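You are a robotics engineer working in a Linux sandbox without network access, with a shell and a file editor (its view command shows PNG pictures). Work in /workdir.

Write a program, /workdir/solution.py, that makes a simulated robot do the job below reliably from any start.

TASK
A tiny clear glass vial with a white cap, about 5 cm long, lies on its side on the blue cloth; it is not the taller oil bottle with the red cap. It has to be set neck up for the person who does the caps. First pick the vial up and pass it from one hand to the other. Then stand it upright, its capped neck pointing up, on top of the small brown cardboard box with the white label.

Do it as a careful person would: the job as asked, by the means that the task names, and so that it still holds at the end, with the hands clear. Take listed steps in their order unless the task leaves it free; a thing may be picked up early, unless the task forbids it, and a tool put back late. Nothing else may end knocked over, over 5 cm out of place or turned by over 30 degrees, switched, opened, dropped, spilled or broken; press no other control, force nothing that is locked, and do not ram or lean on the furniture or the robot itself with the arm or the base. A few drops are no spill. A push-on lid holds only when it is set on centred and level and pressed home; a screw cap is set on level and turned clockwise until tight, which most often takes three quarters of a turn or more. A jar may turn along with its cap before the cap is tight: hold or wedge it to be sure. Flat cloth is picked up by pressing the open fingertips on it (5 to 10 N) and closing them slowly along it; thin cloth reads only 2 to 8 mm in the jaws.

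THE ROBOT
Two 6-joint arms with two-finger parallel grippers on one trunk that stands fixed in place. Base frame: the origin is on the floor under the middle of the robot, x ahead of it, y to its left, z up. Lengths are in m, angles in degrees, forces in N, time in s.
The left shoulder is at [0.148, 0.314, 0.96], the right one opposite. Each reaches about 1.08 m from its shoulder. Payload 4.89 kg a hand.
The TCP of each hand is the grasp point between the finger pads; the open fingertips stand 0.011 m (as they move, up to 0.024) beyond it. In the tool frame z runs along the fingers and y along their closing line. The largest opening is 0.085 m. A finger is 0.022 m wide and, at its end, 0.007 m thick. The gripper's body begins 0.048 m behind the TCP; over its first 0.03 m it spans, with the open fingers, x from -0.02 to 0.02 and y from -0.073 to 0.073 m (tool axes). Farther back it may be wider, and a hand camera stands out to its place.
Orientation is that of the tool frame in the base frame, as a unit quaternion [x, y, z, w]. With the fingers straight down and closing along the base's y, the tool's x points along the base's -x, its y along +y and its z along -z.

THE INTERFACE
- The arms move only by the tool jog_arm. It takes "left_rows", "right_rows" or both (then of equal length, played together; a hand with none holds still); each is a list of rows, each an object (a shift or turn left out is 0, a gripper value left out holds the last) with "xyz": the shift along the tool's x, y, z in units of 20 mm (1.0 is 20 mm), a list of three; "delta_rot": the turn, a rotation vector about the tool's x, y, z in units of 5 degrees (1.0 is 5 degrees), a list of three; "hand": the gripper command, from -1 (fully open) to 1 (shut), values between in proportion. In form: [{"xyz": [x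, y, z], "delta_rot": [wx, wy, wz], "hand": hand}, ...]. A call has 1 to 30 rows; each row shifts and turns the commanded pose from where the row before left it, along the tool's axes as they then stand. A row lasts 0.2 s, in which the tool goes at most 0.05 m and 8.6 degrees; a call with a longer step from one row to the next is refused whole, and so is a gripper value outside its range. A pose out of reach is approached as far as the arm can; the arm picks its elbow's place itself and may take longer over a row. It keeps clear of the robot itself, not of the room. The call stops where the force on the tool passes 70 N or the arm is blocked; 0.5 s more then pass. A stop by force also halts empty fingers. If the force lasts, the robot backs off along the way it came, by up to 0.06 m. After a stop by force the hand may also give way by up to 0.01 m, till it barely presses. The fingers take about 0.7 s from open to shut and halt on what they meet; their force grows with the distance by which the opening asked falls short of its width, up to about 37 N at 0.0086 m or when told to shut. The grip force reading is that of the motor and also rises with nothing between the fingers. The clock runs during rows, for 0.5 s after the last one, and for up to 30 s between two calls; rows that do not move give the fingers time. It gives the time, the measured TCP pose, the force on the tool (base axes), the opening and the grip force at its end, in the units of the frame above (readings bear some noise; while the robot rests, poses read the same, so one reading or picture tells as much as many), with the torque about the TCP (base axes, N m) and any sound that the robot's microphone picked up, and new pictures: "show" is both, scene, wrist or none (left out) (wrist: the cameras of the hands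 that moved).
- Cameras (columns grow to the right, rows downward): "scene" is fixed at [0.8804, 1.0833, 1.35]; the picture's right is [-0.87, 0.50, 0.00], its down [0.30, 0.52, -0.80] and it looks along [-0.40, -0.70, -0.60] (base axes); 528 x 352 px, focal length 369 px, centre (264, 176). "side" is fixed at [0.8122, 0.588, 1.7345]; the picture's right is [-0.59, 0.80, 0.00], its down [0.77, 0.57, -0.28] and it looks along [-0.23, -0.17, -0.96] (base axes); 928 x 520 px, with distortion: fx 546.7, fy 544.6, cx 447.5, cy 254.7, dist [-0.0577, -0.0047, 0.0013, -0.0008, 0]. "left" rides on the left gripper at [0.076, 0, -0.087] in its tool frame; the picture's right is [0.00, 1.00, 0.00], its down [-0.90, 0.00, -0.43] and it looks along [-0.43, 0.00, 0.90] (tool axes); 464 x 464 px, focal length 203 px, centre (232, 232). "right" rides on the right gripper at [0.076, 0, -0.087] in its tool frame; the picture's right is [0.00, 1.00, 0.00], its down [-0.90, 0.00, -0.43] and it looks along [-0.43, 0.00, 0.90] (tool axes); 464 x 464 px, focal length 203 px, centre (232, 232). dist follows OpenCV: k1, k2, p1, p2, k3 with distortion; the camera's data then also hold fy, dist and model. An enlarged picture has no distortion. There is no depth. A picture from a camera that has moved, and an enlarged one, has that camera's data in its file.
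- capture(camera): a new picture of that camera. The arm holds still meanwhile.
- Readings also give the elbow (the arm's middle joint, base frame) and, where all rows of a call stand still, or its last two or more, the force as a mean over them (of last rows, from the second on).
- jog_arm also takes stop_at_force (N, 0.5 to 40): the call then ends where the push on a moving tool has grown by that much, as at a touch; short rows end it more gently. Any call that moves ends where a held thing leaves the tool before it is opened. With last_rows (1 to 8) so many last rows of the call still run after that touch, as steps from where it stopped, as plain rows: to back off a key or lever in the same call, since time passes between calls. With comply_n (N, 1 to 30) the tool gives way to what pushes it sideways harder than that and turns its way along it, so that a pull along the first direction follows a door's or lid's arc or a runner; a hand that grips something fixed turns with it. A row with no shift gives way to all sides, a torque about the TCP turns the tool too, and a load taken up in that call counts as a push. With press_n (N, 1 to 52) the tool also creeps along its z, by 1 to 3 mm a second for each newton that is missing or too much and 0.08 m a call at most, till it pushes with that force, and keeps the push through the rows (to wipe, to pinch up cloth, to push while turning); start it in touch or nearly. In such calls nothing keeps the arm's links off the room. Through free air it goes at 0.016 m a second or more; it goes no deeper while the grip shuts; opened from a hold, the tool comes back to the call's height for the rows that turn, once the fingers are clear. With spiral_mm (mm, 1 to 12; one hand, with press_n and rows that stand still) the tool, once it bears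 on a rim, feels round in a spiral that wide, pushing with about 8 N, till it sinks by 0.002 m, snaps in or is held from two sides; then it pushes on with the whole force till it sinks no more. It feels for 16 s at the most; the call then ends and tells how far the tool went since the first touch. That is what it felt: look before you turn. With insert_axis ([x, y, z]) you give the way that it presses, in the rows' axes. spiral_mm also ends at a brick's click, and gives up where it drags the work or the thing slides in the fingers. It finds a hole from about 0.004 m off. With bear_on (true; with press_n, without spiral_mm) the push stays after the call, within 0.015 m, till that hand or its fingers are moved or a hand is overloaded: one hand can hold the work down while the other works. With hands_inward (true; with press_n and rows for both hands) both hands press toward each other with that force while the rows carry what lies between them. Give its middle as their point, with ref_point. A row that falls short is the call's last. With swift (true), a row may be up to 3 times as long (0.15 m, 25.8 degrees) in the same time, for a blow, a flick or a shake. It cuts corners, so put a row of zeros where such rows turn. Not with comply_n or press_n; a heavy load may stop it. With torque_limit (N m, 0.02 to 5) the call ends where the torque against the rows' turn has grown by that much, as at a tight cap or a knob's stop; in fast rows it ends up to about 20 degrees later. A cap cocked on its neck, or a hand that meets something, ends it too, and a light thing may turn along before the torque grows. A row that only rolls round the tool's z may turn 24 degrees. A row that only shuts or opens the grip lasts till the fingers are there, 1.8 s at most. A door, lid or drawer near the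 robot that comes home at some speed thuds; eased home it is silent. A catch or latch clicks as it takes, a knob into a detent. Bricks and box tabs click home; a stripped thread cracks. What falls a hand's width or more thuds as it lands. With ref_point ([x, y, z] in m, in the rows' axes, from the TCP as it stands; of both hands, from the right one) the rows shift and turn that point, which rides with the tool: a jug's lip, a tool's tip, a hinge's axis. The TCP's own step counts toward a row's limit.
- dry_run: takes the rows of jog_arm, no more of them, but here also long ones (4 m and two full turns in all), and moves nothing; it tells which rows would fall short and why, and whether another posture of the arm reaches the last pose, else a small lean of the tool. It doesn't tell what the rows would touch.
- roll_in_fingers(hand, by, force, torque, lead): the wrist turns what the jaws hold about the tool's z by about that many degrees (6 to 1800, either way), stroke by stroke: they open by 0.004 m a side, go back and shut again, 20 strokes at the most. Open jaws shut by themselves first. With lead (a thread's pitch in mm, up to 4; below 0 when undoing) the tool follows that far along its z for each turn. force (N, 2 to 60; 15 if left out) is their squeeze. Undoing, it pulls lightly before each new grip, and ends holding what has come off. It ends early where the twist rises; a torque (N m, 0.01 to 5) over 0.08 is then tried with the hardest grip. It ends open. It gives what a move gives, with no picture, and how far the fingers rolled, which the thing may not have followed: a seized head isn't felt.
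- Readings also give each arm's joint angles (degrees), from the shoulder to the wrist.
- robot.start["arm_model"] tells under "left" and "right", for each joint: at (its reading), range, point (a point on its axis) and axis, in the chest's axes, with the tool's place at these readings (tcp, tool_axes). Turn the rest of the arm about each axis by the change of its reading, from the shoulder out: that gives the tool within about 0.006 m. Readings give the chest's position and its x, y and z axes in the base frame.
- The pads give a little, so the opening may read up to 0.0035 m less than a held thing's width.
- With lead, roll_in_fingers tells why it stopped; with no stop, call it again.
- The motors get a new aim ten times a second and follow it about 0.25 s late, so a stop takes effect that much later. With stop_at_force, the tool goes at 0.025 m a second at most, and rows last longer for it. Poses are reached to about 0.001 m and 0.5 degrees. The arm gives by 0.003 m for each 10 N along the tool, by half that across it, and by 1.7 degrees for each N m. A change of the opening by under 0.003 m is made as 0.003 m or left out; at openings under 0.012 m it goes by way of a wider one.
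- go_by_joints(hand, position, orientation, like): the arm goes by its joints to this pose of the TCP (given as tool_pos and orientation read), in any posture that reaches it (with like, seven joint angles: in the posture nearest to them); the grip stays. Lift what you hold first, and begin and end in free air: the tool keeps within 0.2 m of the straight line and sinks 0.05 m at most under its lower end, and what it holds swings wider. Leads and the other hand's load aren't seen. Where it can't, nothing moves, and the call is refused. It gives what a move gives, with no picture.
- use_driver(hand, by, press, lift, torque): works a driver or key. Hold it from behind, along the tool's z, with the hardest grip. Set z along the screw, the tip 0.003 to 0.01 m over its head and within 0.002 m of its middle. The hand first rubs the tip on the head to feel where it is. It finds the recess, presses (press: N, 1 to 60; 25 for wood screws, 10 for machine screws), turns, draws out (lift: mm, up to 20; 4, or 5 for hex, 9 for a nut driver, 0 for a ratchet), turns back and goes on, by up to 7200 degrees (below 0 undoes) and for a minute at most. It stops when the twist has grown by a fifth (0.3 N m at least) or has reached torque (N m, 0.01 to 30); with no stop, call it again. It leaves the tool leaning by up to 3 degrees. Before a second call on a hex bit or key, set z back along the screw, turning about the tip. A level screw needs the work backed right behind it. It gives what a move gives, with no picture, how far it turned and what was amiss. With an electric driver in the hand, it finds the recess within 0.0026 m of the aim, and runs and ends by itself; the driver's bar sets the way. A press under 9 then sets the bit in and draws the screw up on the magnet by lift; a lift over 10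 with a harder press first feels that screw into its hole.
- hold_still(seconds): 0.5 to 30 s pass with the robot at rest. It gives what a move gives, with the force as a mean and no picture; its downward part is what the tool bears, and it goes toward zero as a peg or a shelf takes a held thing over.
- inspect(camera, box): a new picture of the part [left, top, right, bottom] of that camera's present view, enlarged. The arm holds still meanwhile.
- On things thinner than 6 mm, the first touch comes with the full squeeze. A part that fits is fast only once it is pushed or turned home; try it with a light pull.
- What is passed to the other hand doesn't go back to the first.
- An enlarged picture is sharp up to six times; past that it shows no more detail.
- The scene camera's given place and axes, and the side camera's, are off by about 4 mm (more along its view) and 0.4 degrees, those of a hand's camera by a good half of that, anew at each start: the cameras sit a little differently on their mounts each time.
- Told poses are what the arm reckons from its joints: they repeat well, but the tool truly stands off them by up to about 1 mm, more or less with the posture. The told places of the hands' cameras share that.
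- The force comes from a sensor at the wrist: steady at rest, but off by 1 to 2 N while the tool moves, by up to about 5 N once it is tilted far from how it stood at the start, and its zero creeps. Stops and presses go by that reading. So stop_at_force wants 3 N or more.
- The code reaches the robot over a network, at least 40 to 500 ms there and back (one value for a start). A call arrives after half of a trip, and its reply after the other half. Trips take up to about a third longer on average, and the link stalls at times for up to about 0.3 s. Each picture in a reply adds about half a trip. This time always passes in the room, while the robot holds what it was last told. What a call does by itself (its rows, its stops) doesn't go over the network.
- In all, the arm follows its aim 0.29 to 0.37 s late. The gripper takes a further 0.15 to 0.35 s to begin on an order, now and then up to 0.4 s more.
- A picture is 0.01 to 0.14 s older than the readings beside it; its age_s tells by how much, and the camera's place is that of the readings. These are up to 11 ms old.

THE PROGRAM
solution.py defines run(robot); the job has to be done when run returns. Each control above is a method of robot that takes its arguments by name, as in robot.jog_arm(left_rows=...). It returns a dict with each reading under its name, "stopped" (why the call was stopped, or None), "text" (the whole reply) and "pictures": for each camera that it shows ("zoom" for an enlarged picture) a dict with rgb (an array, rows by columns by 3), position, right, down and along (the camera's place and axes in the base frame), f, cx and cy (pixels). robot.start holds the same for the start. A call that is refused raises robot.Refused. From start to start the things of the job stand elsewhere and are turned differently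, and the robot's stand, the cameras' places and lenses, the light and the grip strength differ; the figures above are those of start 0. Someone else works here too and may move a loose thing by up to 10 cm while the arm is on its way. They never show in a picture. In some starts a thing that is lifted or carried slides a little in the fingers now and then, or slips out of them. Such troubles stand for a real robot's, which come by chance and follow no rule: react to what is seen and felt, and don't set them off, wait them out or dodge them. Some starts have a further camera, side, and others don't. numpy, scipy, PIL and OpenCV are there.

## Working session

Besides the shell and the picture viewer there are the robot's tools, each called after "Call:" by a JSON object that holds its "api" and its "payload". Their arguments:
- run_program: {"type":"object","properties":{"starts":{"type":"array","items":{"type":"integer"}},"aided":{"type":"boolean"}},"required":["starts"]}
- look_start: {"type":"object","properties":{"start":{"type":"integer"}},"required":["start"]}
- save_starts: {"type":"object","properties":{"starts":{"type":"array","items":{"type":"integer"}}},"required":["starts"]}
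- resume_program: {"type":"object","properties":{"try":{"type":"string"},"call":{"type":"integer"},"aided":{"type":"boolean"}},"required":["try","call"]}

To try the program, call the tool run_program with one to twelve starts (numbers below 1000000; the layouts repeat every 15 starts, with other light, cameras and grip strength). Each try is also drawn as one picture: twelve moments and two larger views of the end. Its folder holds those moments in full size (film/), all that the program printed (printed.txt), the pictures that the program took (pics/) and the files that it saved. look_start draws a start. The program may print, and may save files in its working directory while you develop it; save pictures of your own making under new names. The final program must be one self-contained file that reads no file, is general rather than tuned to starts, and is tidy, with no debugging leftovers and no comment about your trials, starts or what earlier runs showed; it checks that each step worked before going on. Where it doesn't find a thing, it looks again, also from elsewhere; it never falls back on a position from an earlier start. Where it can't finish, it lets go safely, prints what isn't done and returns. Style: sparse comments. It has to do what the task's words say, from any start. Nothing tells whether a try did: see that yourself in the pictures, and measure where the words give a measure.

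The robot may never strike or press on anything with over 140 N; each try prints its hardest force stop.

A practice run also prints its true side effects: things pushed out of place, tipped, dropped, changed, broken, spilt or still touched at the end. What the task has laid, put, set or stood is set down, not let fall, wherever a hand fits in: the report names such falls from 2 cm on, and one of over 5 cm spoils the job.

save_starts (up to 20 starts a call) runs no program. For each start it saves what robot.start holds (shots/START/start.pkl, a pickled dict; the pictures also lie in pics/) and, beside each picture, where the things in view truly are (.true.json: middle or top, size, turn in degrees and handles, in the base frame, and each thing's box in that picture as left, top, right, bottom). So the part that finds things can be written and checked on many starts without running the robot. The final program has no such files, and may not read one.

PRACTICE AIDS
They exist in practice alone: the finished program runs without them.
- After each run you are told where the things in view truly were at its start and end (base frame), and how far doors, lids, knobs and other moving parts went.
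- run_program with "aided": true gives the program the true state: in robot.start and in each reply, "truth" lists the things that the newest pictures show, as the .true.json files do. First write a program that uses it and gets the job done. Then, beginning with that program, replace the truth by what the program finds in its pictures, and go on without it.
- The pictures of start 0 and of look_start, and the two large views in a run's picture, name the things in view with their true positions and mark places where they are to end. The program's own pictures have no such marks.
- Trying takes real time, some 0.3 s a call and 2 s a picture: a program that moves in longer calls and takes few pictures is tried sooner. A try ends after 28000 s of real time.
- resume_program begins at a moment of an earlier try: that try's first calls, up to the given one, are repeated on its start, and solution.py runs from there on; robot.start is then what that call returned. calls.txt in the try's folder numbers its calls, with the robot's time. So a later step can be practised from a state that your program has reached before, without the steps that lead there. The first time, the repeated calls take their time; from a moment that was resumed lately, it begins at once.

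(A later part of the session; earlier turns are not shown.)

Call:
{"api": "run_program", "payload": {"starts": [180053,190059,200065,210071,220077,230083,240089]}}

```text
start 180053: the program ran to its end; ended at 74 s after 57 calls; force stops 0; side effects: none; picture: runs/021_start180053/film.png
truly, at the start (base frame, m): small glass vial middle [0.671, 0.726, 0.768], turned 95.0 degrees; sealed box of earth screws middle [0.448, 0.197, 0.785], turned -121.0 degrees; phone middle [0.549, 0.564, 0.764], turned -90.0 degrees; glasses case lid middle [0.532, 0.65, 0.783], turned to -0.0 degrees (shut 0.0, open 115.0); glasses case middle [0.532, 0.65, 0.767], turned -91.0 degrees; folded tissue middle [0.517, 0.761, 0.766], its own corners [[0.476, 0.789, 0.76], [0.475, 0.787, 0.761], [0.475, 0.785, 0.761], [0.479, 0.79, 0.762]], 27% lying open; cotton swab middle [0.59, 0.718, 0.762], turned 170.0 degrees; padlock key middle [0.576, 0.738, 0.761], turned to 0.0 degrees (shut -35.0, open 35.0); key bunch middle [0.572, 0.762, 0.763], turned -90.0 degrees; door key middle [0.602, 0.752, 0.761], turned to -0.0 degrees (shut -35.0, open 35.0); white vial cap middle [0.649, 0.724, 0.768], turned 95.0 degrees; steel bracket middle [0.745, 0.446, 0.816], turned -44.0 degrees; red key fob middle [0.541, 0.797, 0.764], turned to 0.0 degrees (shut -35.0, open 35.0); locker key middle [0.578, 0.789, 0.761], turned to -0.0 degrees (shut -35.0, open 35.0); steel bracket middle [0.763, 0.473, 0.813], turned -31.0 degrees; plaster box middle [0.63, 0.805, 0.77], turned -111.0 degrees
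truly, at the end (base frame, m): small glass vial middle [0.448, 0.197, 0.836], turned 152.0 degrees; sealed box of earth screws middle [0.448, 0.197, 0.785], turned -121.0 degrees; white vial cap middle [0.448, 0.197, 0.858], turned 152.0 degrees; phone middle [0.549, 0.564, 0.764], turned -90.0 degrees; steel bracket middle [0.745, 0.446, 0.816], turned -44.0 degrees; glasses case lid middle [0.532, 0.65, 0.783], turned to -0.0 degrees (shut 0.0, open 115.0); glasses case middle [0.532, 0.65, 0.767], turned -91.0 degrees; steel bracket middle [0.775, 0.409, 0.808], turned -74.0 degrees; steel bracket middle [0.762, 0.264, 0.77], turned -45.0 degrees; steel bracket middle [0.763, 0.473, 0.813], turned -31.0 degrees; steel bracket middle [0.787, 0.3, 0.77], turned 136.0 degrees; steel bracket middle [0.777, 0.447, 0.787], turned -41.0 degrees; steel bracket middle [0.789, 0.436, 0.819], turned -34.0 degrees; steel bracket middle [0.792, 0.423, 0.794], turned -36.0 degrees; steel bracket middle [0.8, 0.391, 0.795], turned -28.0 degrees; steel bracket middle [0.816, 0.432, 0.806], turned -25.0 degrees
truly, parts that move: glasses case lid turns from 0 (shut) to 115 (open) degrees: -0 at the start, -0 to -0 on the way, -0 at the end; padlock key turns from -35 (shut) to 35 (open) degrees: 0 at the start, 0 to 0 on the way, 0 at the end; door key turns from -35 (shut) to 35 (open) degrees: -0 at the start, -0 to -0 on the way, -0 at the end; red key fob turns from -35 (shut) to 35 (open) degrees: 0 at the start, 0 to 0 on the way, 0 at the end; locker key turns from -35 (shut) to 35 (open) degrees: -0 at the start, -0 to -0 on the way, -0 at the end; phone volume key slides from 0 (shut) to 1 (open) mm: -0 at the start, -0 to -0 on the way, -0 at the end
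Done: the vial was passed from hand to hand and stands cap up on the box.

start 190059: the program ran to its end; ended at 82 s after 59 calls; force stops 0; side effects: none; picture: runs/021_start190059/film.png
truly, at the start (base frame, m): small glass vial middle [0.671, 0.726, 0.768], turned 95.0 degrees; sealed box of earth screws middle [0.489, 0.007, 0.785], turned -31.0 degrees; glasses case lid middle [0.532, 0.65, 0.783], turned to -0.0 degrees (shut 0.0, open 115.0); glasses case middle [0.532, 0.65, 0.767], turned -91.0 degrees; phone middle [0.549, 0.564, 0.764], turned -90.0 degrees; folded tissue middle [0.517, 0.761, 0.766], its own corners [[0.476, 0.789, 0.76], [0.475, 0.787, 0.761], [0.475, 0.785, 0.761], [0.479, 0.79, 0.762]], 27% lying open; padlock key middle [0.576, 0.738, 0.761], turned to 0.0 degrees (shut -35.0, open 35.0); cotton swab middle [0.59, 0.718, 0.762], turned 170.0 degrees; key bunch middle [0.572, 0.762, 0.763], turned -90.0 degrees; red key fob middle [0.541, 0.797, 0.764], turned to 0.0 degrees (shut -35.0, open 35.0); door key middle [0.602, 0.752, 0.761], turned to -0.0 degrees (shut -35.0, open 35.0); locker key middle [0.578, 0.789, 0.761], turned to -0.0 degrees (shut -35.0, open 35.0); white vial cap middle [0.649, 0.724, 0.768], turned 95.0 degrees; plaster box middle [0.63, 0.805, 0.77], turned -111.0 degrees; red bottle cap middle [0.714, 0.821, 0.86], turned 14.0 degrees; steel bracket middle [0.8, -0.122, 0.781], turned -157.0 degrees
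truly, at the end (base frame, m): small glass vial middle [0.491, 0.008, 0.836], turned 153.0 degrees; sealed box of earth screws middle [0.489, 0.007, 0.785], turned -31.0 degrees; white vial cap middle [0.491, 0.008, 0.858], turned 153.0 degrees; steel bracket middle [0.762, 0.264, 0.77], turned -45.0 degrees; steel bracket middle [0.787, 0.3, 0.77], turned 136.0 degrees; steel bracket middle [0.775, 0.409, 0.808], turned -74.0 degrees; steel bracket middle [0.745, 0.446, 0.816], turned -44.0 degrees; steel bracket middle [0.8, 0.391, 0.795], turned -28.0 degrees; steel bracket middle [0.8, -0.122, 0.781], turned -157.0 degrees; steel bracket middle [0.807, -0.148, 0.802], turned -140.0 degrees; steel bracket middle [0.782, -0.162, 0.774], turned -50.0 degrees; steel bracket middle [0.792, 0.423, 0.794], turned -36.0 degrees; steel bracket middle [0.789, 0.436, 0.819], turned -34.0 degrees; steel bracket middle [0.777, 0.447, 0.787], turned -41.0 degrees; steel bracket middle [0.763, 0.473, 0.813], turned -31.0 degrees; phone middle [0.549, 0.564, 0.764], turned -90.0 degrees
truly, parts that move: glasses case lid turns from 0 (shut) to 115 (open) degrees: -0 at the start, -0 to -0 on the way, -0 at the end; padlock key turns from -35 (shut) to 35 (open) degrees: 0 at the start, 0 to 0 on the way, 0 at the end; red key fob turns from -35 (shut) to 35 (open) degrees: 0 at the start, 0 to 0 on the way, 0 at the end; door key turns from -35 (shut) to 35 (open) degrees: -0 at the start, -0 to -0 on the way, -0 at the end; locker key turns from -35 (shut) to 35 (open) degrees: -0 at the start, -0 to -0 on the way, -0 at the end
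Done: the vial was passed from hand to hand and stands cap up on the box.

start 200065: the program ran to its end; ended at 76 s after 57 calls; force stops 0; side effects: none; picture: runs/021_start200065/film.png
truly, at the start (base frame, m): small glass vial middle [0.721, 0.776, 0.768], turned 95.0 degrees; sealed box of earth screws middle [0.483, 0.251, 0.785], turned -104.0 degrees; phone middle [0.599, 0.614, 0.764], turned -89.0 degrees; glasses case lid middle [0.581, 0.7, 0.783], turned to -0.0 degrees (shut 0.0, open 115.0); glasses case middle [0.581, 0.7, 0.767], turned -90.0 degrees; steel bracket middle [0.85, -0.071, 0.781], turned -157.0 degrees; steel bracket middle [0.832, -0.112, 0.774], turned -50.0 degrees; steel bracket middle [0.857, -0.097, 0.802], turned -140.0 degrees; folded tissue middle [0.566, 0.812, 0.766], its own corners [[0.526, 0.839, 0.76], [0.525, 0.837, 0.761], [0.525, 0.835, 0.761], [0.529, 0.84, 0.762]], 27% lying open; steel bracket middle [0.869, -0.111, 0.78], turned -176.0 degrees; cotton swab middle [0.639, 0.768, 0.762], turned 170.0 degrees; padlock key middle [0.625, 0.788, 0.761], turned to 0.0 degrees (shut -35.0, open 35.0); steel bracket middle [0.884, -0.13, 0.793], turned -23.0 degrees; steel bracket middle [0.893, -0.087, 0.77], turned -107.0 degrees; key bunch middle [0.622, 0.812, 0.763], turned -90.0 degrees; steel bracket middle [0.795, 0.496, 0.816], turned -44.0 degrees
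truly, at the end (base frame, m): small glass vial middle [0.484, 0.252, 0.836], turned 153.0 degrees; sealed box of earth screws middle [0.483, 0.251, 0.785], turned -104.0 degrees; white vial cap middle [0.484, 0.252, 0.858], turned 153.0 degrees; phone middle [0.599, 0.614, 0.764], turned -89.0 degrees; steel bracket middle [0.795, 0.496, 0.816], turned -44.0 degrees; steel bracket middle [0.825, 0.459, 0.808], turned -74.0 degrees; steel bracket middle [0.812, 0.314, 0.77], turned -45.0 degrees; glasses case lid middle [0.581, 0.7, 0.783], turned to -0.0 degrees (shut 0.0, open 115.0); steel bracket middle [0.813, 0.523, 0.813], turned -31.0 degrees; glasses case middle [0.581, 0.7, 0.767], turned -90.0 degrees; steel bracket middle [0.836, 0.35, 0.77], turned 136.0 degrees; steel bracket middle [0.827, 0.497, 0.787], turned -41.0 degrees; steel bracket middle [0.839, 0.486, 0.819], turned -34.0 degrees; steel bracket middle [0.842, 0.473, 0.794], turned -36.0 degrees; steel bracket middle [0.85, 0.441, 0.795], turned -28.0 degrees; steel bracket middle [0.866, 0.482, 0.806], turned -25.0 degrees
truly, parts that move: glasses case lid turns from 0 (shut) to 115 (open) degrees: -0 at the start, -0 to -0 on the way, -0 at the end; padlock key turns from -35 (shut) to 35 (open) degrees: 0 at the start, 0 to 0 on the way, 0 at the end; door key turns from -35 (shut) to 35 (open) degrees: -0 at the start, -0 to -0 on the way, -0 at the end; locker key turns from -35 (shut) to 35 (open) degrees: -0 at the start, -0 to -0 on the way, -0 at the end; red key fob turns from -35 (shut) to 35 (open) degrees: 0 at the start, 0 to 0 on the way, 0 at the end; phone volume key slides from 0 (shut) to 1 (open) mm: -0 at the start, -0 to -0 on the way, -0 at the end
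Done: the vial was passed from hand to hand and stands cap up on the box.

start 210071: the program ran to its end; ended at 71 s after 59 calls; force stops 0; side effects: none; picture: runs/021_start210071/film.png
truly, at the start (base frame, m): small glass vial middle [0.721, 0.776, 0.768], turned 95.0 degrees; sealed box of earth screws middle [0.528, 0.207, 0.785], turned 136.0 degrees; phone middle [0.599, 0.614, 0.764], turned -90.0 degrees; glasses case lid middle [0.582, 0.7, 0.783], turned to -0.0 degrees (shut 0.0, open 115.0); glasses case middle [0.582, 0.7, 0.767], turned -91.0 degrees; steel bracket middle [0.795, 0.496, 0.816], turned -44.0 degrees
truly, at the end (base frame, m): small glass vial middle [0.528, 0.208, 0.836], turned 155.0 degrees; sealed box of earth screws middle [0.528, 0.207, 0.785], turned 136.0 degrees; white vial cap middle [0.528, 0.208, 0.858], turned 155.0 degrees; phone middle [0.599, 0.614, 0.764], turned -90.0 degrees; steel bracket middle [0.812, 0.314, 0.77], turned -45.0 degrees; steel bracket middle [0.795, 0.496, 0.816], turned -44.0 degrees; steel bracket middle [0.825, 0.459, 0.808], turned -74.0 degrees; steel bracket middle [0.837, 0.35, 0.77], turned 136.0 degrees; steel bracket middle [0.813, 0.523, 0.813], turned -31.0 degrees; steel bracket middle [0.85, 0.441, 0.795], turned -28.0 degrees; steel bracket middle [0.827, 0.497, 0.787], turned -41.0 degrees; steel bracket middle [0.839, 0.486, 0.819], turned -34.0 degrees; steel bracket middle [0.842, 0.473, 0.794], turned -36.0 degrees; glasses case lid middle [0.582, 0.7, 0.783], turned to -0.0 degrees (shut 0.0, open 115.0); glasses case middle [0.582, 0.7, 0.767], turned -91.0 degrees; steel bracket middle [0.866, 0.482, 0.806], turned -25.0 degrees
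truly, parts that move: glasses case lid turns from 0 (shut) to 115 (open) degrees: -0 at the start, -0 to -0 on the way, -0 at the end; door key turns from -35 (shut) to 35 (open) degrees: -0 at the start, -0 to -0 on the way, -0 at the end; padlock key turns from -35 (shut) to 35 (open) degrees: 0 at the start, 0 to 0 on the way, 0 at the end; locker key turns from -35 (shut) to 35 (open) degrees: -0 at the start, -0 to -0 on the way, -0 at the end; red key fob turns from -35 (shut) to 35 (open) degrees: 0 at the start, 0 to 0 on the way, 0 at the end
Done: the vial was passed from hand to hand and stands cap up on the box.

start 220077: the program ran to its end; ended at 84 s after 56 calls; force stops 0; side effects: none; picture: runs/021_start220077/film.png
truly, at the start (base frame, m): small glass vial middle [0.721, 0.776, 0.768], turned 95.0 degrees; sealed box of earth screws middle [0.549, 0.222, 0.785], turned 39.0 degrees; phone middle [0.599, 0.614, 0.764], turned -89.0 degrees; glasses case lid middle [0.581, 0.7, 0.783], turned to -0.0 degrees (shut 0.0, open 115.0); glasses case middle [0.581, 0.7, 0.767], turned -90.0 degrees; steel bracket middle [0.795, 0.496, 0.816], turned -44.0 degrees; folded tissue middle [0.566, 0.812, 0.766], its own corners [[0.526, 0.839, 0.76], [0.525, 0.837, 0.761], [0.525, 0.835, 0.761], [0.529, 0.84, 0.762]], 27% lying open
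truly, at the end (base frame, m): small glass vial middle [0.548, 0.221, 0.836], turned 154.0 degrees; sealed box of earth screws middle [0.549, 0.222, 0.785], turned 39.0 degrees; white vial cap middle [0.548, 0.221, 0.858], turned 154.0 degrees; phone middle [0.599, 0.614, 0.764], turned -89.0 degrees; steel bracket middle [0.795, 0.496, 0.816], turned -44.0 degrees; steel bracket middle [0.812, 0.314, 0.77], turned -45.0 degrees; steel bracket middle [0.825, 0.459, 0.808], turned -74.0 degrees; steel bracket middle [0.836, 0.35, 0.77], turned 136.0 degrees; steel bracket middle [0.813, 0.523, 0.813], turned -31.0 degrees; steel bracket middle [0.827, 0.497, 0.787], turned -41.0 degrees; steel bracket middle [0.839, 0.486, 0.819], turned -34.0 degrees; steel bracket middle [0.85, 0.441, 0.795], turned -28.0 degrees; steel bracket middle [0.842, 0.473, 0.794], turned -36.0 degrees; glasses case lid middle [0.581, 0.7, 0.783], turned to -0.0 degrees (shut 0.0, open 115.0); steel bracket middle [0.866, 0.482, 0.806], turned -25.0 degrees; steel bracket middle [0.853, 0.516, 0.788], turned -50.0 degrees
truly, parts that move: glasses case lid turns from 0 (shut) to 115 (open) degrees: -0 at the start, -0 to -0 on the way, -0 at the end; door key turns from -35 (shut) to 35 (open) degrees: -0 at the start, -0 to -0 on the way, -0 at the end; padlock key turns from -35 (shut) to 35 (open) degrees: 0 at the start, 0 to 0 on the way, 0 at the end; locker key turns from -35 (shut) to 35 (open) degrees: -0 at the start, -0 to -0 on the way, -0 at the end; red key fob turns from -35 (shut) to 35 (open) degrees: 0 at the start, 0 to 0 on the way, 0 at the end
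Done: the vial was passed from hand to hand and stands cap up on the box.

start 230083: the program ran to its end; ended at 71 s after 58 calls; force stops 0; side effects: none; picture: runs/021_start230083/film.png
truly, at the start (base frame, m): small glass vial middle [0.721, 0.726, 0.768], turned 95.0 degrees; sealed box of earth screws middle [0.506, 0.182, 0.785], turned 38.0 degrees; phone middle [0.599, 0.564, 0.764], turned -90.0 degrees; glasses case lid middle [0.582, 0.65, 0.783], turned to -0.0 degrees (shut 0.0, open 115.0); glasses case middle [0.582, 0.65, 0.767], turned -91.0 degrees; steel bracket middle [0.812, 0.264, 0.77], turned -45.0 degrees; steel bracket middle [0.85, -0.122, 0.781], turned -157.0 degrees; steel bracket middle [0.857, -0.148, 0.802], turned -140.0 degrees; steel bracket middle [0.832, -0.162, 0.774], turned -50.0 degrees
truly, at the end (base frame, m): small glass vial middle [0.505, 0.182, 0.836], turned 153.0 degrees; sealed box of earth screws middle [0.506, 0.182, 0.785], turned 38.0 degrees; white vial cap middle [0.505, 0.182, 0.858], turned 153.0 degrees; phone middle [0.599, 0.564, 0.764], turned -90.0 degrees; steel bracket middle [0.795, 0.446, 0.816], turned -44.0 degrees; steel bracket middle [0.812, 0.264, 0.77], turned -45.0 degrees; steel bracket middle [0.825, 0.409, 0.808], turned -74.0 degrees; glasses case lid middle [0.582, 0.65, 0.783], turned to -0.0 degrees (shut 0.0, open 115.0); steel bracket middle [0.837, 0.3, 0.77], turned 136.0 degrees; steel bracket middle [0.813, 0.473, 0.813], turned -31.0 degrees; glasses case middle [0.582, 0.65, 0.767], turned -91.0 degrees; steel bracket middle [0.827, 0.447, 0.787], turned -41.0 degrees; steel bracket middle [0.839, 0.436, 0.819], turned -34.0 degrees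; steel bracket middle [0.842, 0.423, 0.794], turned -36.0 degrees; steel bracket middle [0.85, 0.391, 0.795], turned -28.0 degrees; steel bracket middle [0.866, 0.432, 0.806], turned -25.0 degrees
truly, parts that move: glasses case lid turns from 0 (shut) to 115 (open) degrees: -0 at the start, -0 to -0 on the way, -0 at the end; door key turns from -35 (shut) to 35 (open) degrees: -0 at the start, -0 to -0 on the way, -0 at the end; padlock key turns from -35 (shut) to 35 (open) degrees: 0 at the start, 0 to 0 on the way, 0 at the end; locker key turns from -35 (shut) to 35 (open) degrees: -0 at the start, -0 to -0 on the way, -0 at the end; red key fob turns from -35 (shut) to 35 (open) degrees: 0 at the start, 0 to 0 on the way, 0 at the end; phone volume key slides from 0 (shut) to 1 (open) mm: -0 at the start, -0 to -0 on the way, -0 at the end
Done: the vial was passed from hand to hand and stands cap up on the box.

start 240089: the program ran to its end; ended at 68 s after 59 calls; force stops 0; side effects: none; picture: runs/021_start240089/film.png
truly, at the start (base frame, m): small glass vial middle [0.671, 0.726, 0.768], turned 95.0 degrees; sealed box of earth screws middle [0.594, 0.007, 0.785], turned 59.0 degrees; phone middle [0.549, 0.564, 0.764], turned -90.0 degrees; glasses case lid middle [0.532, 0.65, 0.783], turned to -0.0 degrees (shut 0.0, open 115.0); glasses case middle [0.532, 0.65, 0.767], turned -91.0 degrees; steel bracket middle [0.762, 0.264, 0.77], turned -45.0 degrees; folded tissue middle [0.517, 0.761, 0.766], its own corners [[0.476, 0.789, 0.76], [0.475, 0.787, 0.761], [0.475, 0.785, 0.761], [0.479, 0.79, 0.762]], 27% lying open; steel bracket middle [0.8, -0.122, 0.781], turned -157.0 degrees; steel bracket middle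 [0.807, -0.148, 0.802], turned -140.0 degrees
truly, at the end (base frame, m): small glass vial middle [0.594, 0.007, 0.836], turned 152.0 degrees; sealed box of earth screws middle [0.594, 0.007, 0.785], turned 59.0 degrees; white vial cap middle [0.594, 0.007, 0.858], turned 152.0 degrees; steel bracket middle [0.762, 0.264, 0.77], turned -45.0 degrees; steel bracket middle [0.787, 0.3, 0.77], turned 136.0 degrees; steel bracket middle [0.775, 0.409, 0.808], turned -74.0 degrees; steel bracket middle [0.8, 0.391, 0.795], turned -28.0 degrees; steel bracket middle [0.745, 0.446, 0.816], turned -44.0 degrees; steel bracket middle [0.8, -0.122, 0.781], turned -157.0 degrees; steel bracket middle [0.807, -0.148, 0.802], turned -140.0 degrees; steel bracket middle [0.792, 0.423, 0.794], turned -36.0 degrees; steel bracket middle [0.789, 0.436, 0.819], turned -34.0 degrees; steel bracket middle [0.782, -0.162, 0.774], turned -50.0 degrees; steel bracket middle [0.777, 0.447, 0.787], turned -41.0 degrees; steel bracket middle [0.816, 0.432, 0.806], turned -25.0 degrees; steel bracket middle [0.763, 0.473, 0.813], turned -31.0 degrees
truly, parts that move: glasses case lid turns from 0 (shut) to 115 (open) degrees: -0 at the start, -0 to -0 on the way, -0 at the end; door key turns from -35 (shut) to 35 (open) degrees: -0 at the start, -0 to -0 on the way, -0 at the end; padlock key turns from -35 (shut) to 35 (open) degrees: 0 at the start, 0 to 0 on the way, 0 at the end; locker key turns from -35 (shut) to 35 (open) degrees: -0 at the start, -0 to -0 on the way, -0 at the end; red key fob turns from -35 (shut) to 35 (open) degrees: 0 at the start, 0 to 0 on the way, 0 at the end
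Done: the vial was passed from hand to hand and stands cap up on the box.
```

```bash
cd /workdir; cmp solution.py dev/main.py && echo same; ls runs/020_start130023; cut -c1-90 runs/020_start130023/calls.txt | awk '{printf "%s | ", $0} END{print ""}' | tr -s ' '; cat runs/0{19,20,21}_*/printed.txt | sort | uniq -c
```

```text
same
calls.txt
film
film.png
pics
printed.txt
solution.py
1 0.2 s capture | 2 0.4 s inspect | 3 0.8 s capture | 4 2.8 s jog_arm | 5 2.9 s capture | 6 3.2 s capture | 7 3.4 s inspect | 8 3.7 s capture | 9 7.0 s jog_arm | 10 7.1 s capture | 11 7.4 s capture | 12 10.5 s jog_arm | 13 10.7 s capture | 14 11.6 s inspect | 15 13.6 s jog_arm | 16 13.8 s capture | 17 16.0 s jog_arm | 18 16.1 s capture | 19 16.4 s inspect | 20 17.8 s jog_arm | 21 20.5 s jog_arm | 22 22.3 s jog_arm | 23 23.4 s jog_arm | 24 24.9 s jog_arm | 25 26.9 s jog_arm | 26 27.0 s capture | 27 33.7 s jog_arm | 28 35.4 s jog_arm | 29 38.0 s jog_arm | 30 39.5 s jog_arm | 31 39.6 s capture | 32 39.8 s inspect | 33 40.0 s capture | 34 40.2 s inspect | 35 42.4 s jog_arm | 36 42.6 s capture | 37 42.8 s inspect | 38 43.0 s capture | 39 43.2 s inspect | 40 45.2 s jog_arm | 41 47.6 s jog_arm | 42 48.9 s jog_arm | 43 50.2 s jog_arm | 44 52.6 s jog_arm | 45 52.7 s capture | 46 53.0 s capture | 47 53.9 s capture | 48 54.7 s capture | 49 58.8 s jog_arm | 50 60.6 s jog_arm | 51 60.7 s capture | 52 61.1 s capture | 53 63.2 s jog_arm | 54 64.3 s jog_arm | 55 64.5 s capture | 56 64.9 s capture | 57 65.1 s inspect | 58 65.3 s capture | 59 65.6 s inspect | 60 67.8 s jog_arm | 61 70.7 s jog_arm | 62 71.8 s hold_still | 63 71.9 s capture | 64 73.6 s jog_arm | 65 75.9 s jog_arm | 66 76.0 s capture | 67 76.2 s inspect | 68 79.2 s jog_arm | 
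     15 Done: the vial was passed from hand to hand and stands cap up on the box.
```

View /workdir/runs/020_start130023/film.png

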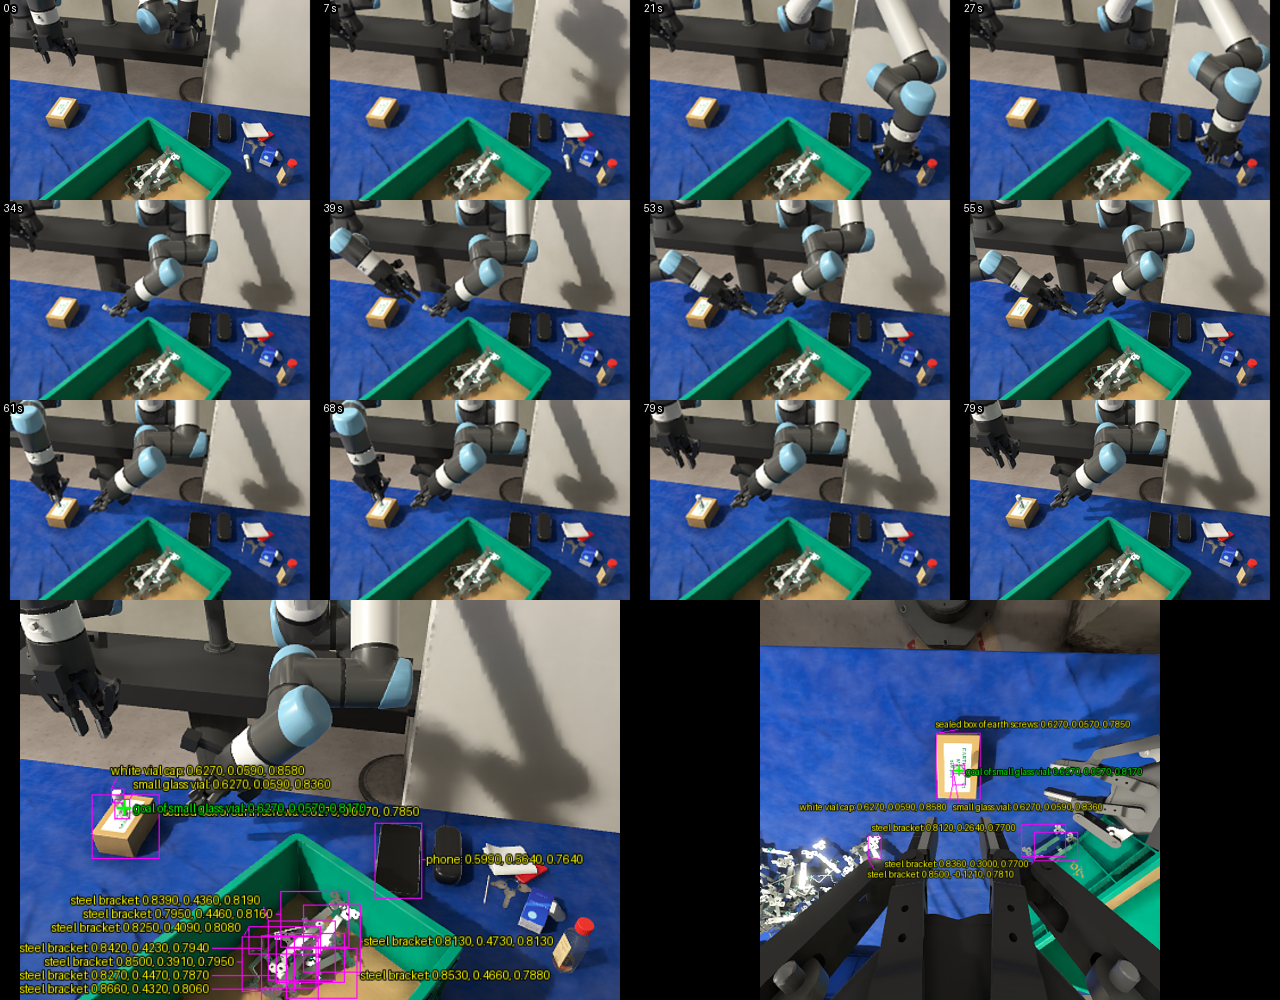

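```bash
cd /workdir; for d in runs/019_* runs/02[01]_*; do cmp -s solution.py $d/solution.py && echo same || echo "DIFF $d"; done | sort | uniq -c; grep -nE "truth|open\(|pickle|DROPS|_log|imwrite" solution.py; grep -nE "^\s*#" solution.py; grep -nE "^(import|from) " solution.py
```

```text
     15 same
16:# The room: bench top, tallest thing on it, and the corner of the pillar by the left shoulder.
20:# The radii of the vial's glass and cap, and the places of its foot, cap rim and cap top along its axis.
24:# Fingertip beyond the TCP when nearly shut, half a pad's width, and the opening to approach with.
27:# A vial's middle and the way to its cap, or the middle and the long way of the box's top.
35:# ---------------------------------------------------------------- geometry
99:# ---------------------------------------------------------------- seeing
321:    # The last three values allow for the two arms not quite agreeing on where things are.
329:# ---------------------------------------------------------------- room to move
438:# ---------------------------------------------------------------- the robot
588:# ---------------------------------------------------------------- the job
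2:from collections import namedtuple
3:from itertools import product
5:import cv2
6:import numpy as np
7:from scipy import ndimage
8:from scipy.spatial.distance import cdist
9:from scipy.spatial.transform import Rotation
```

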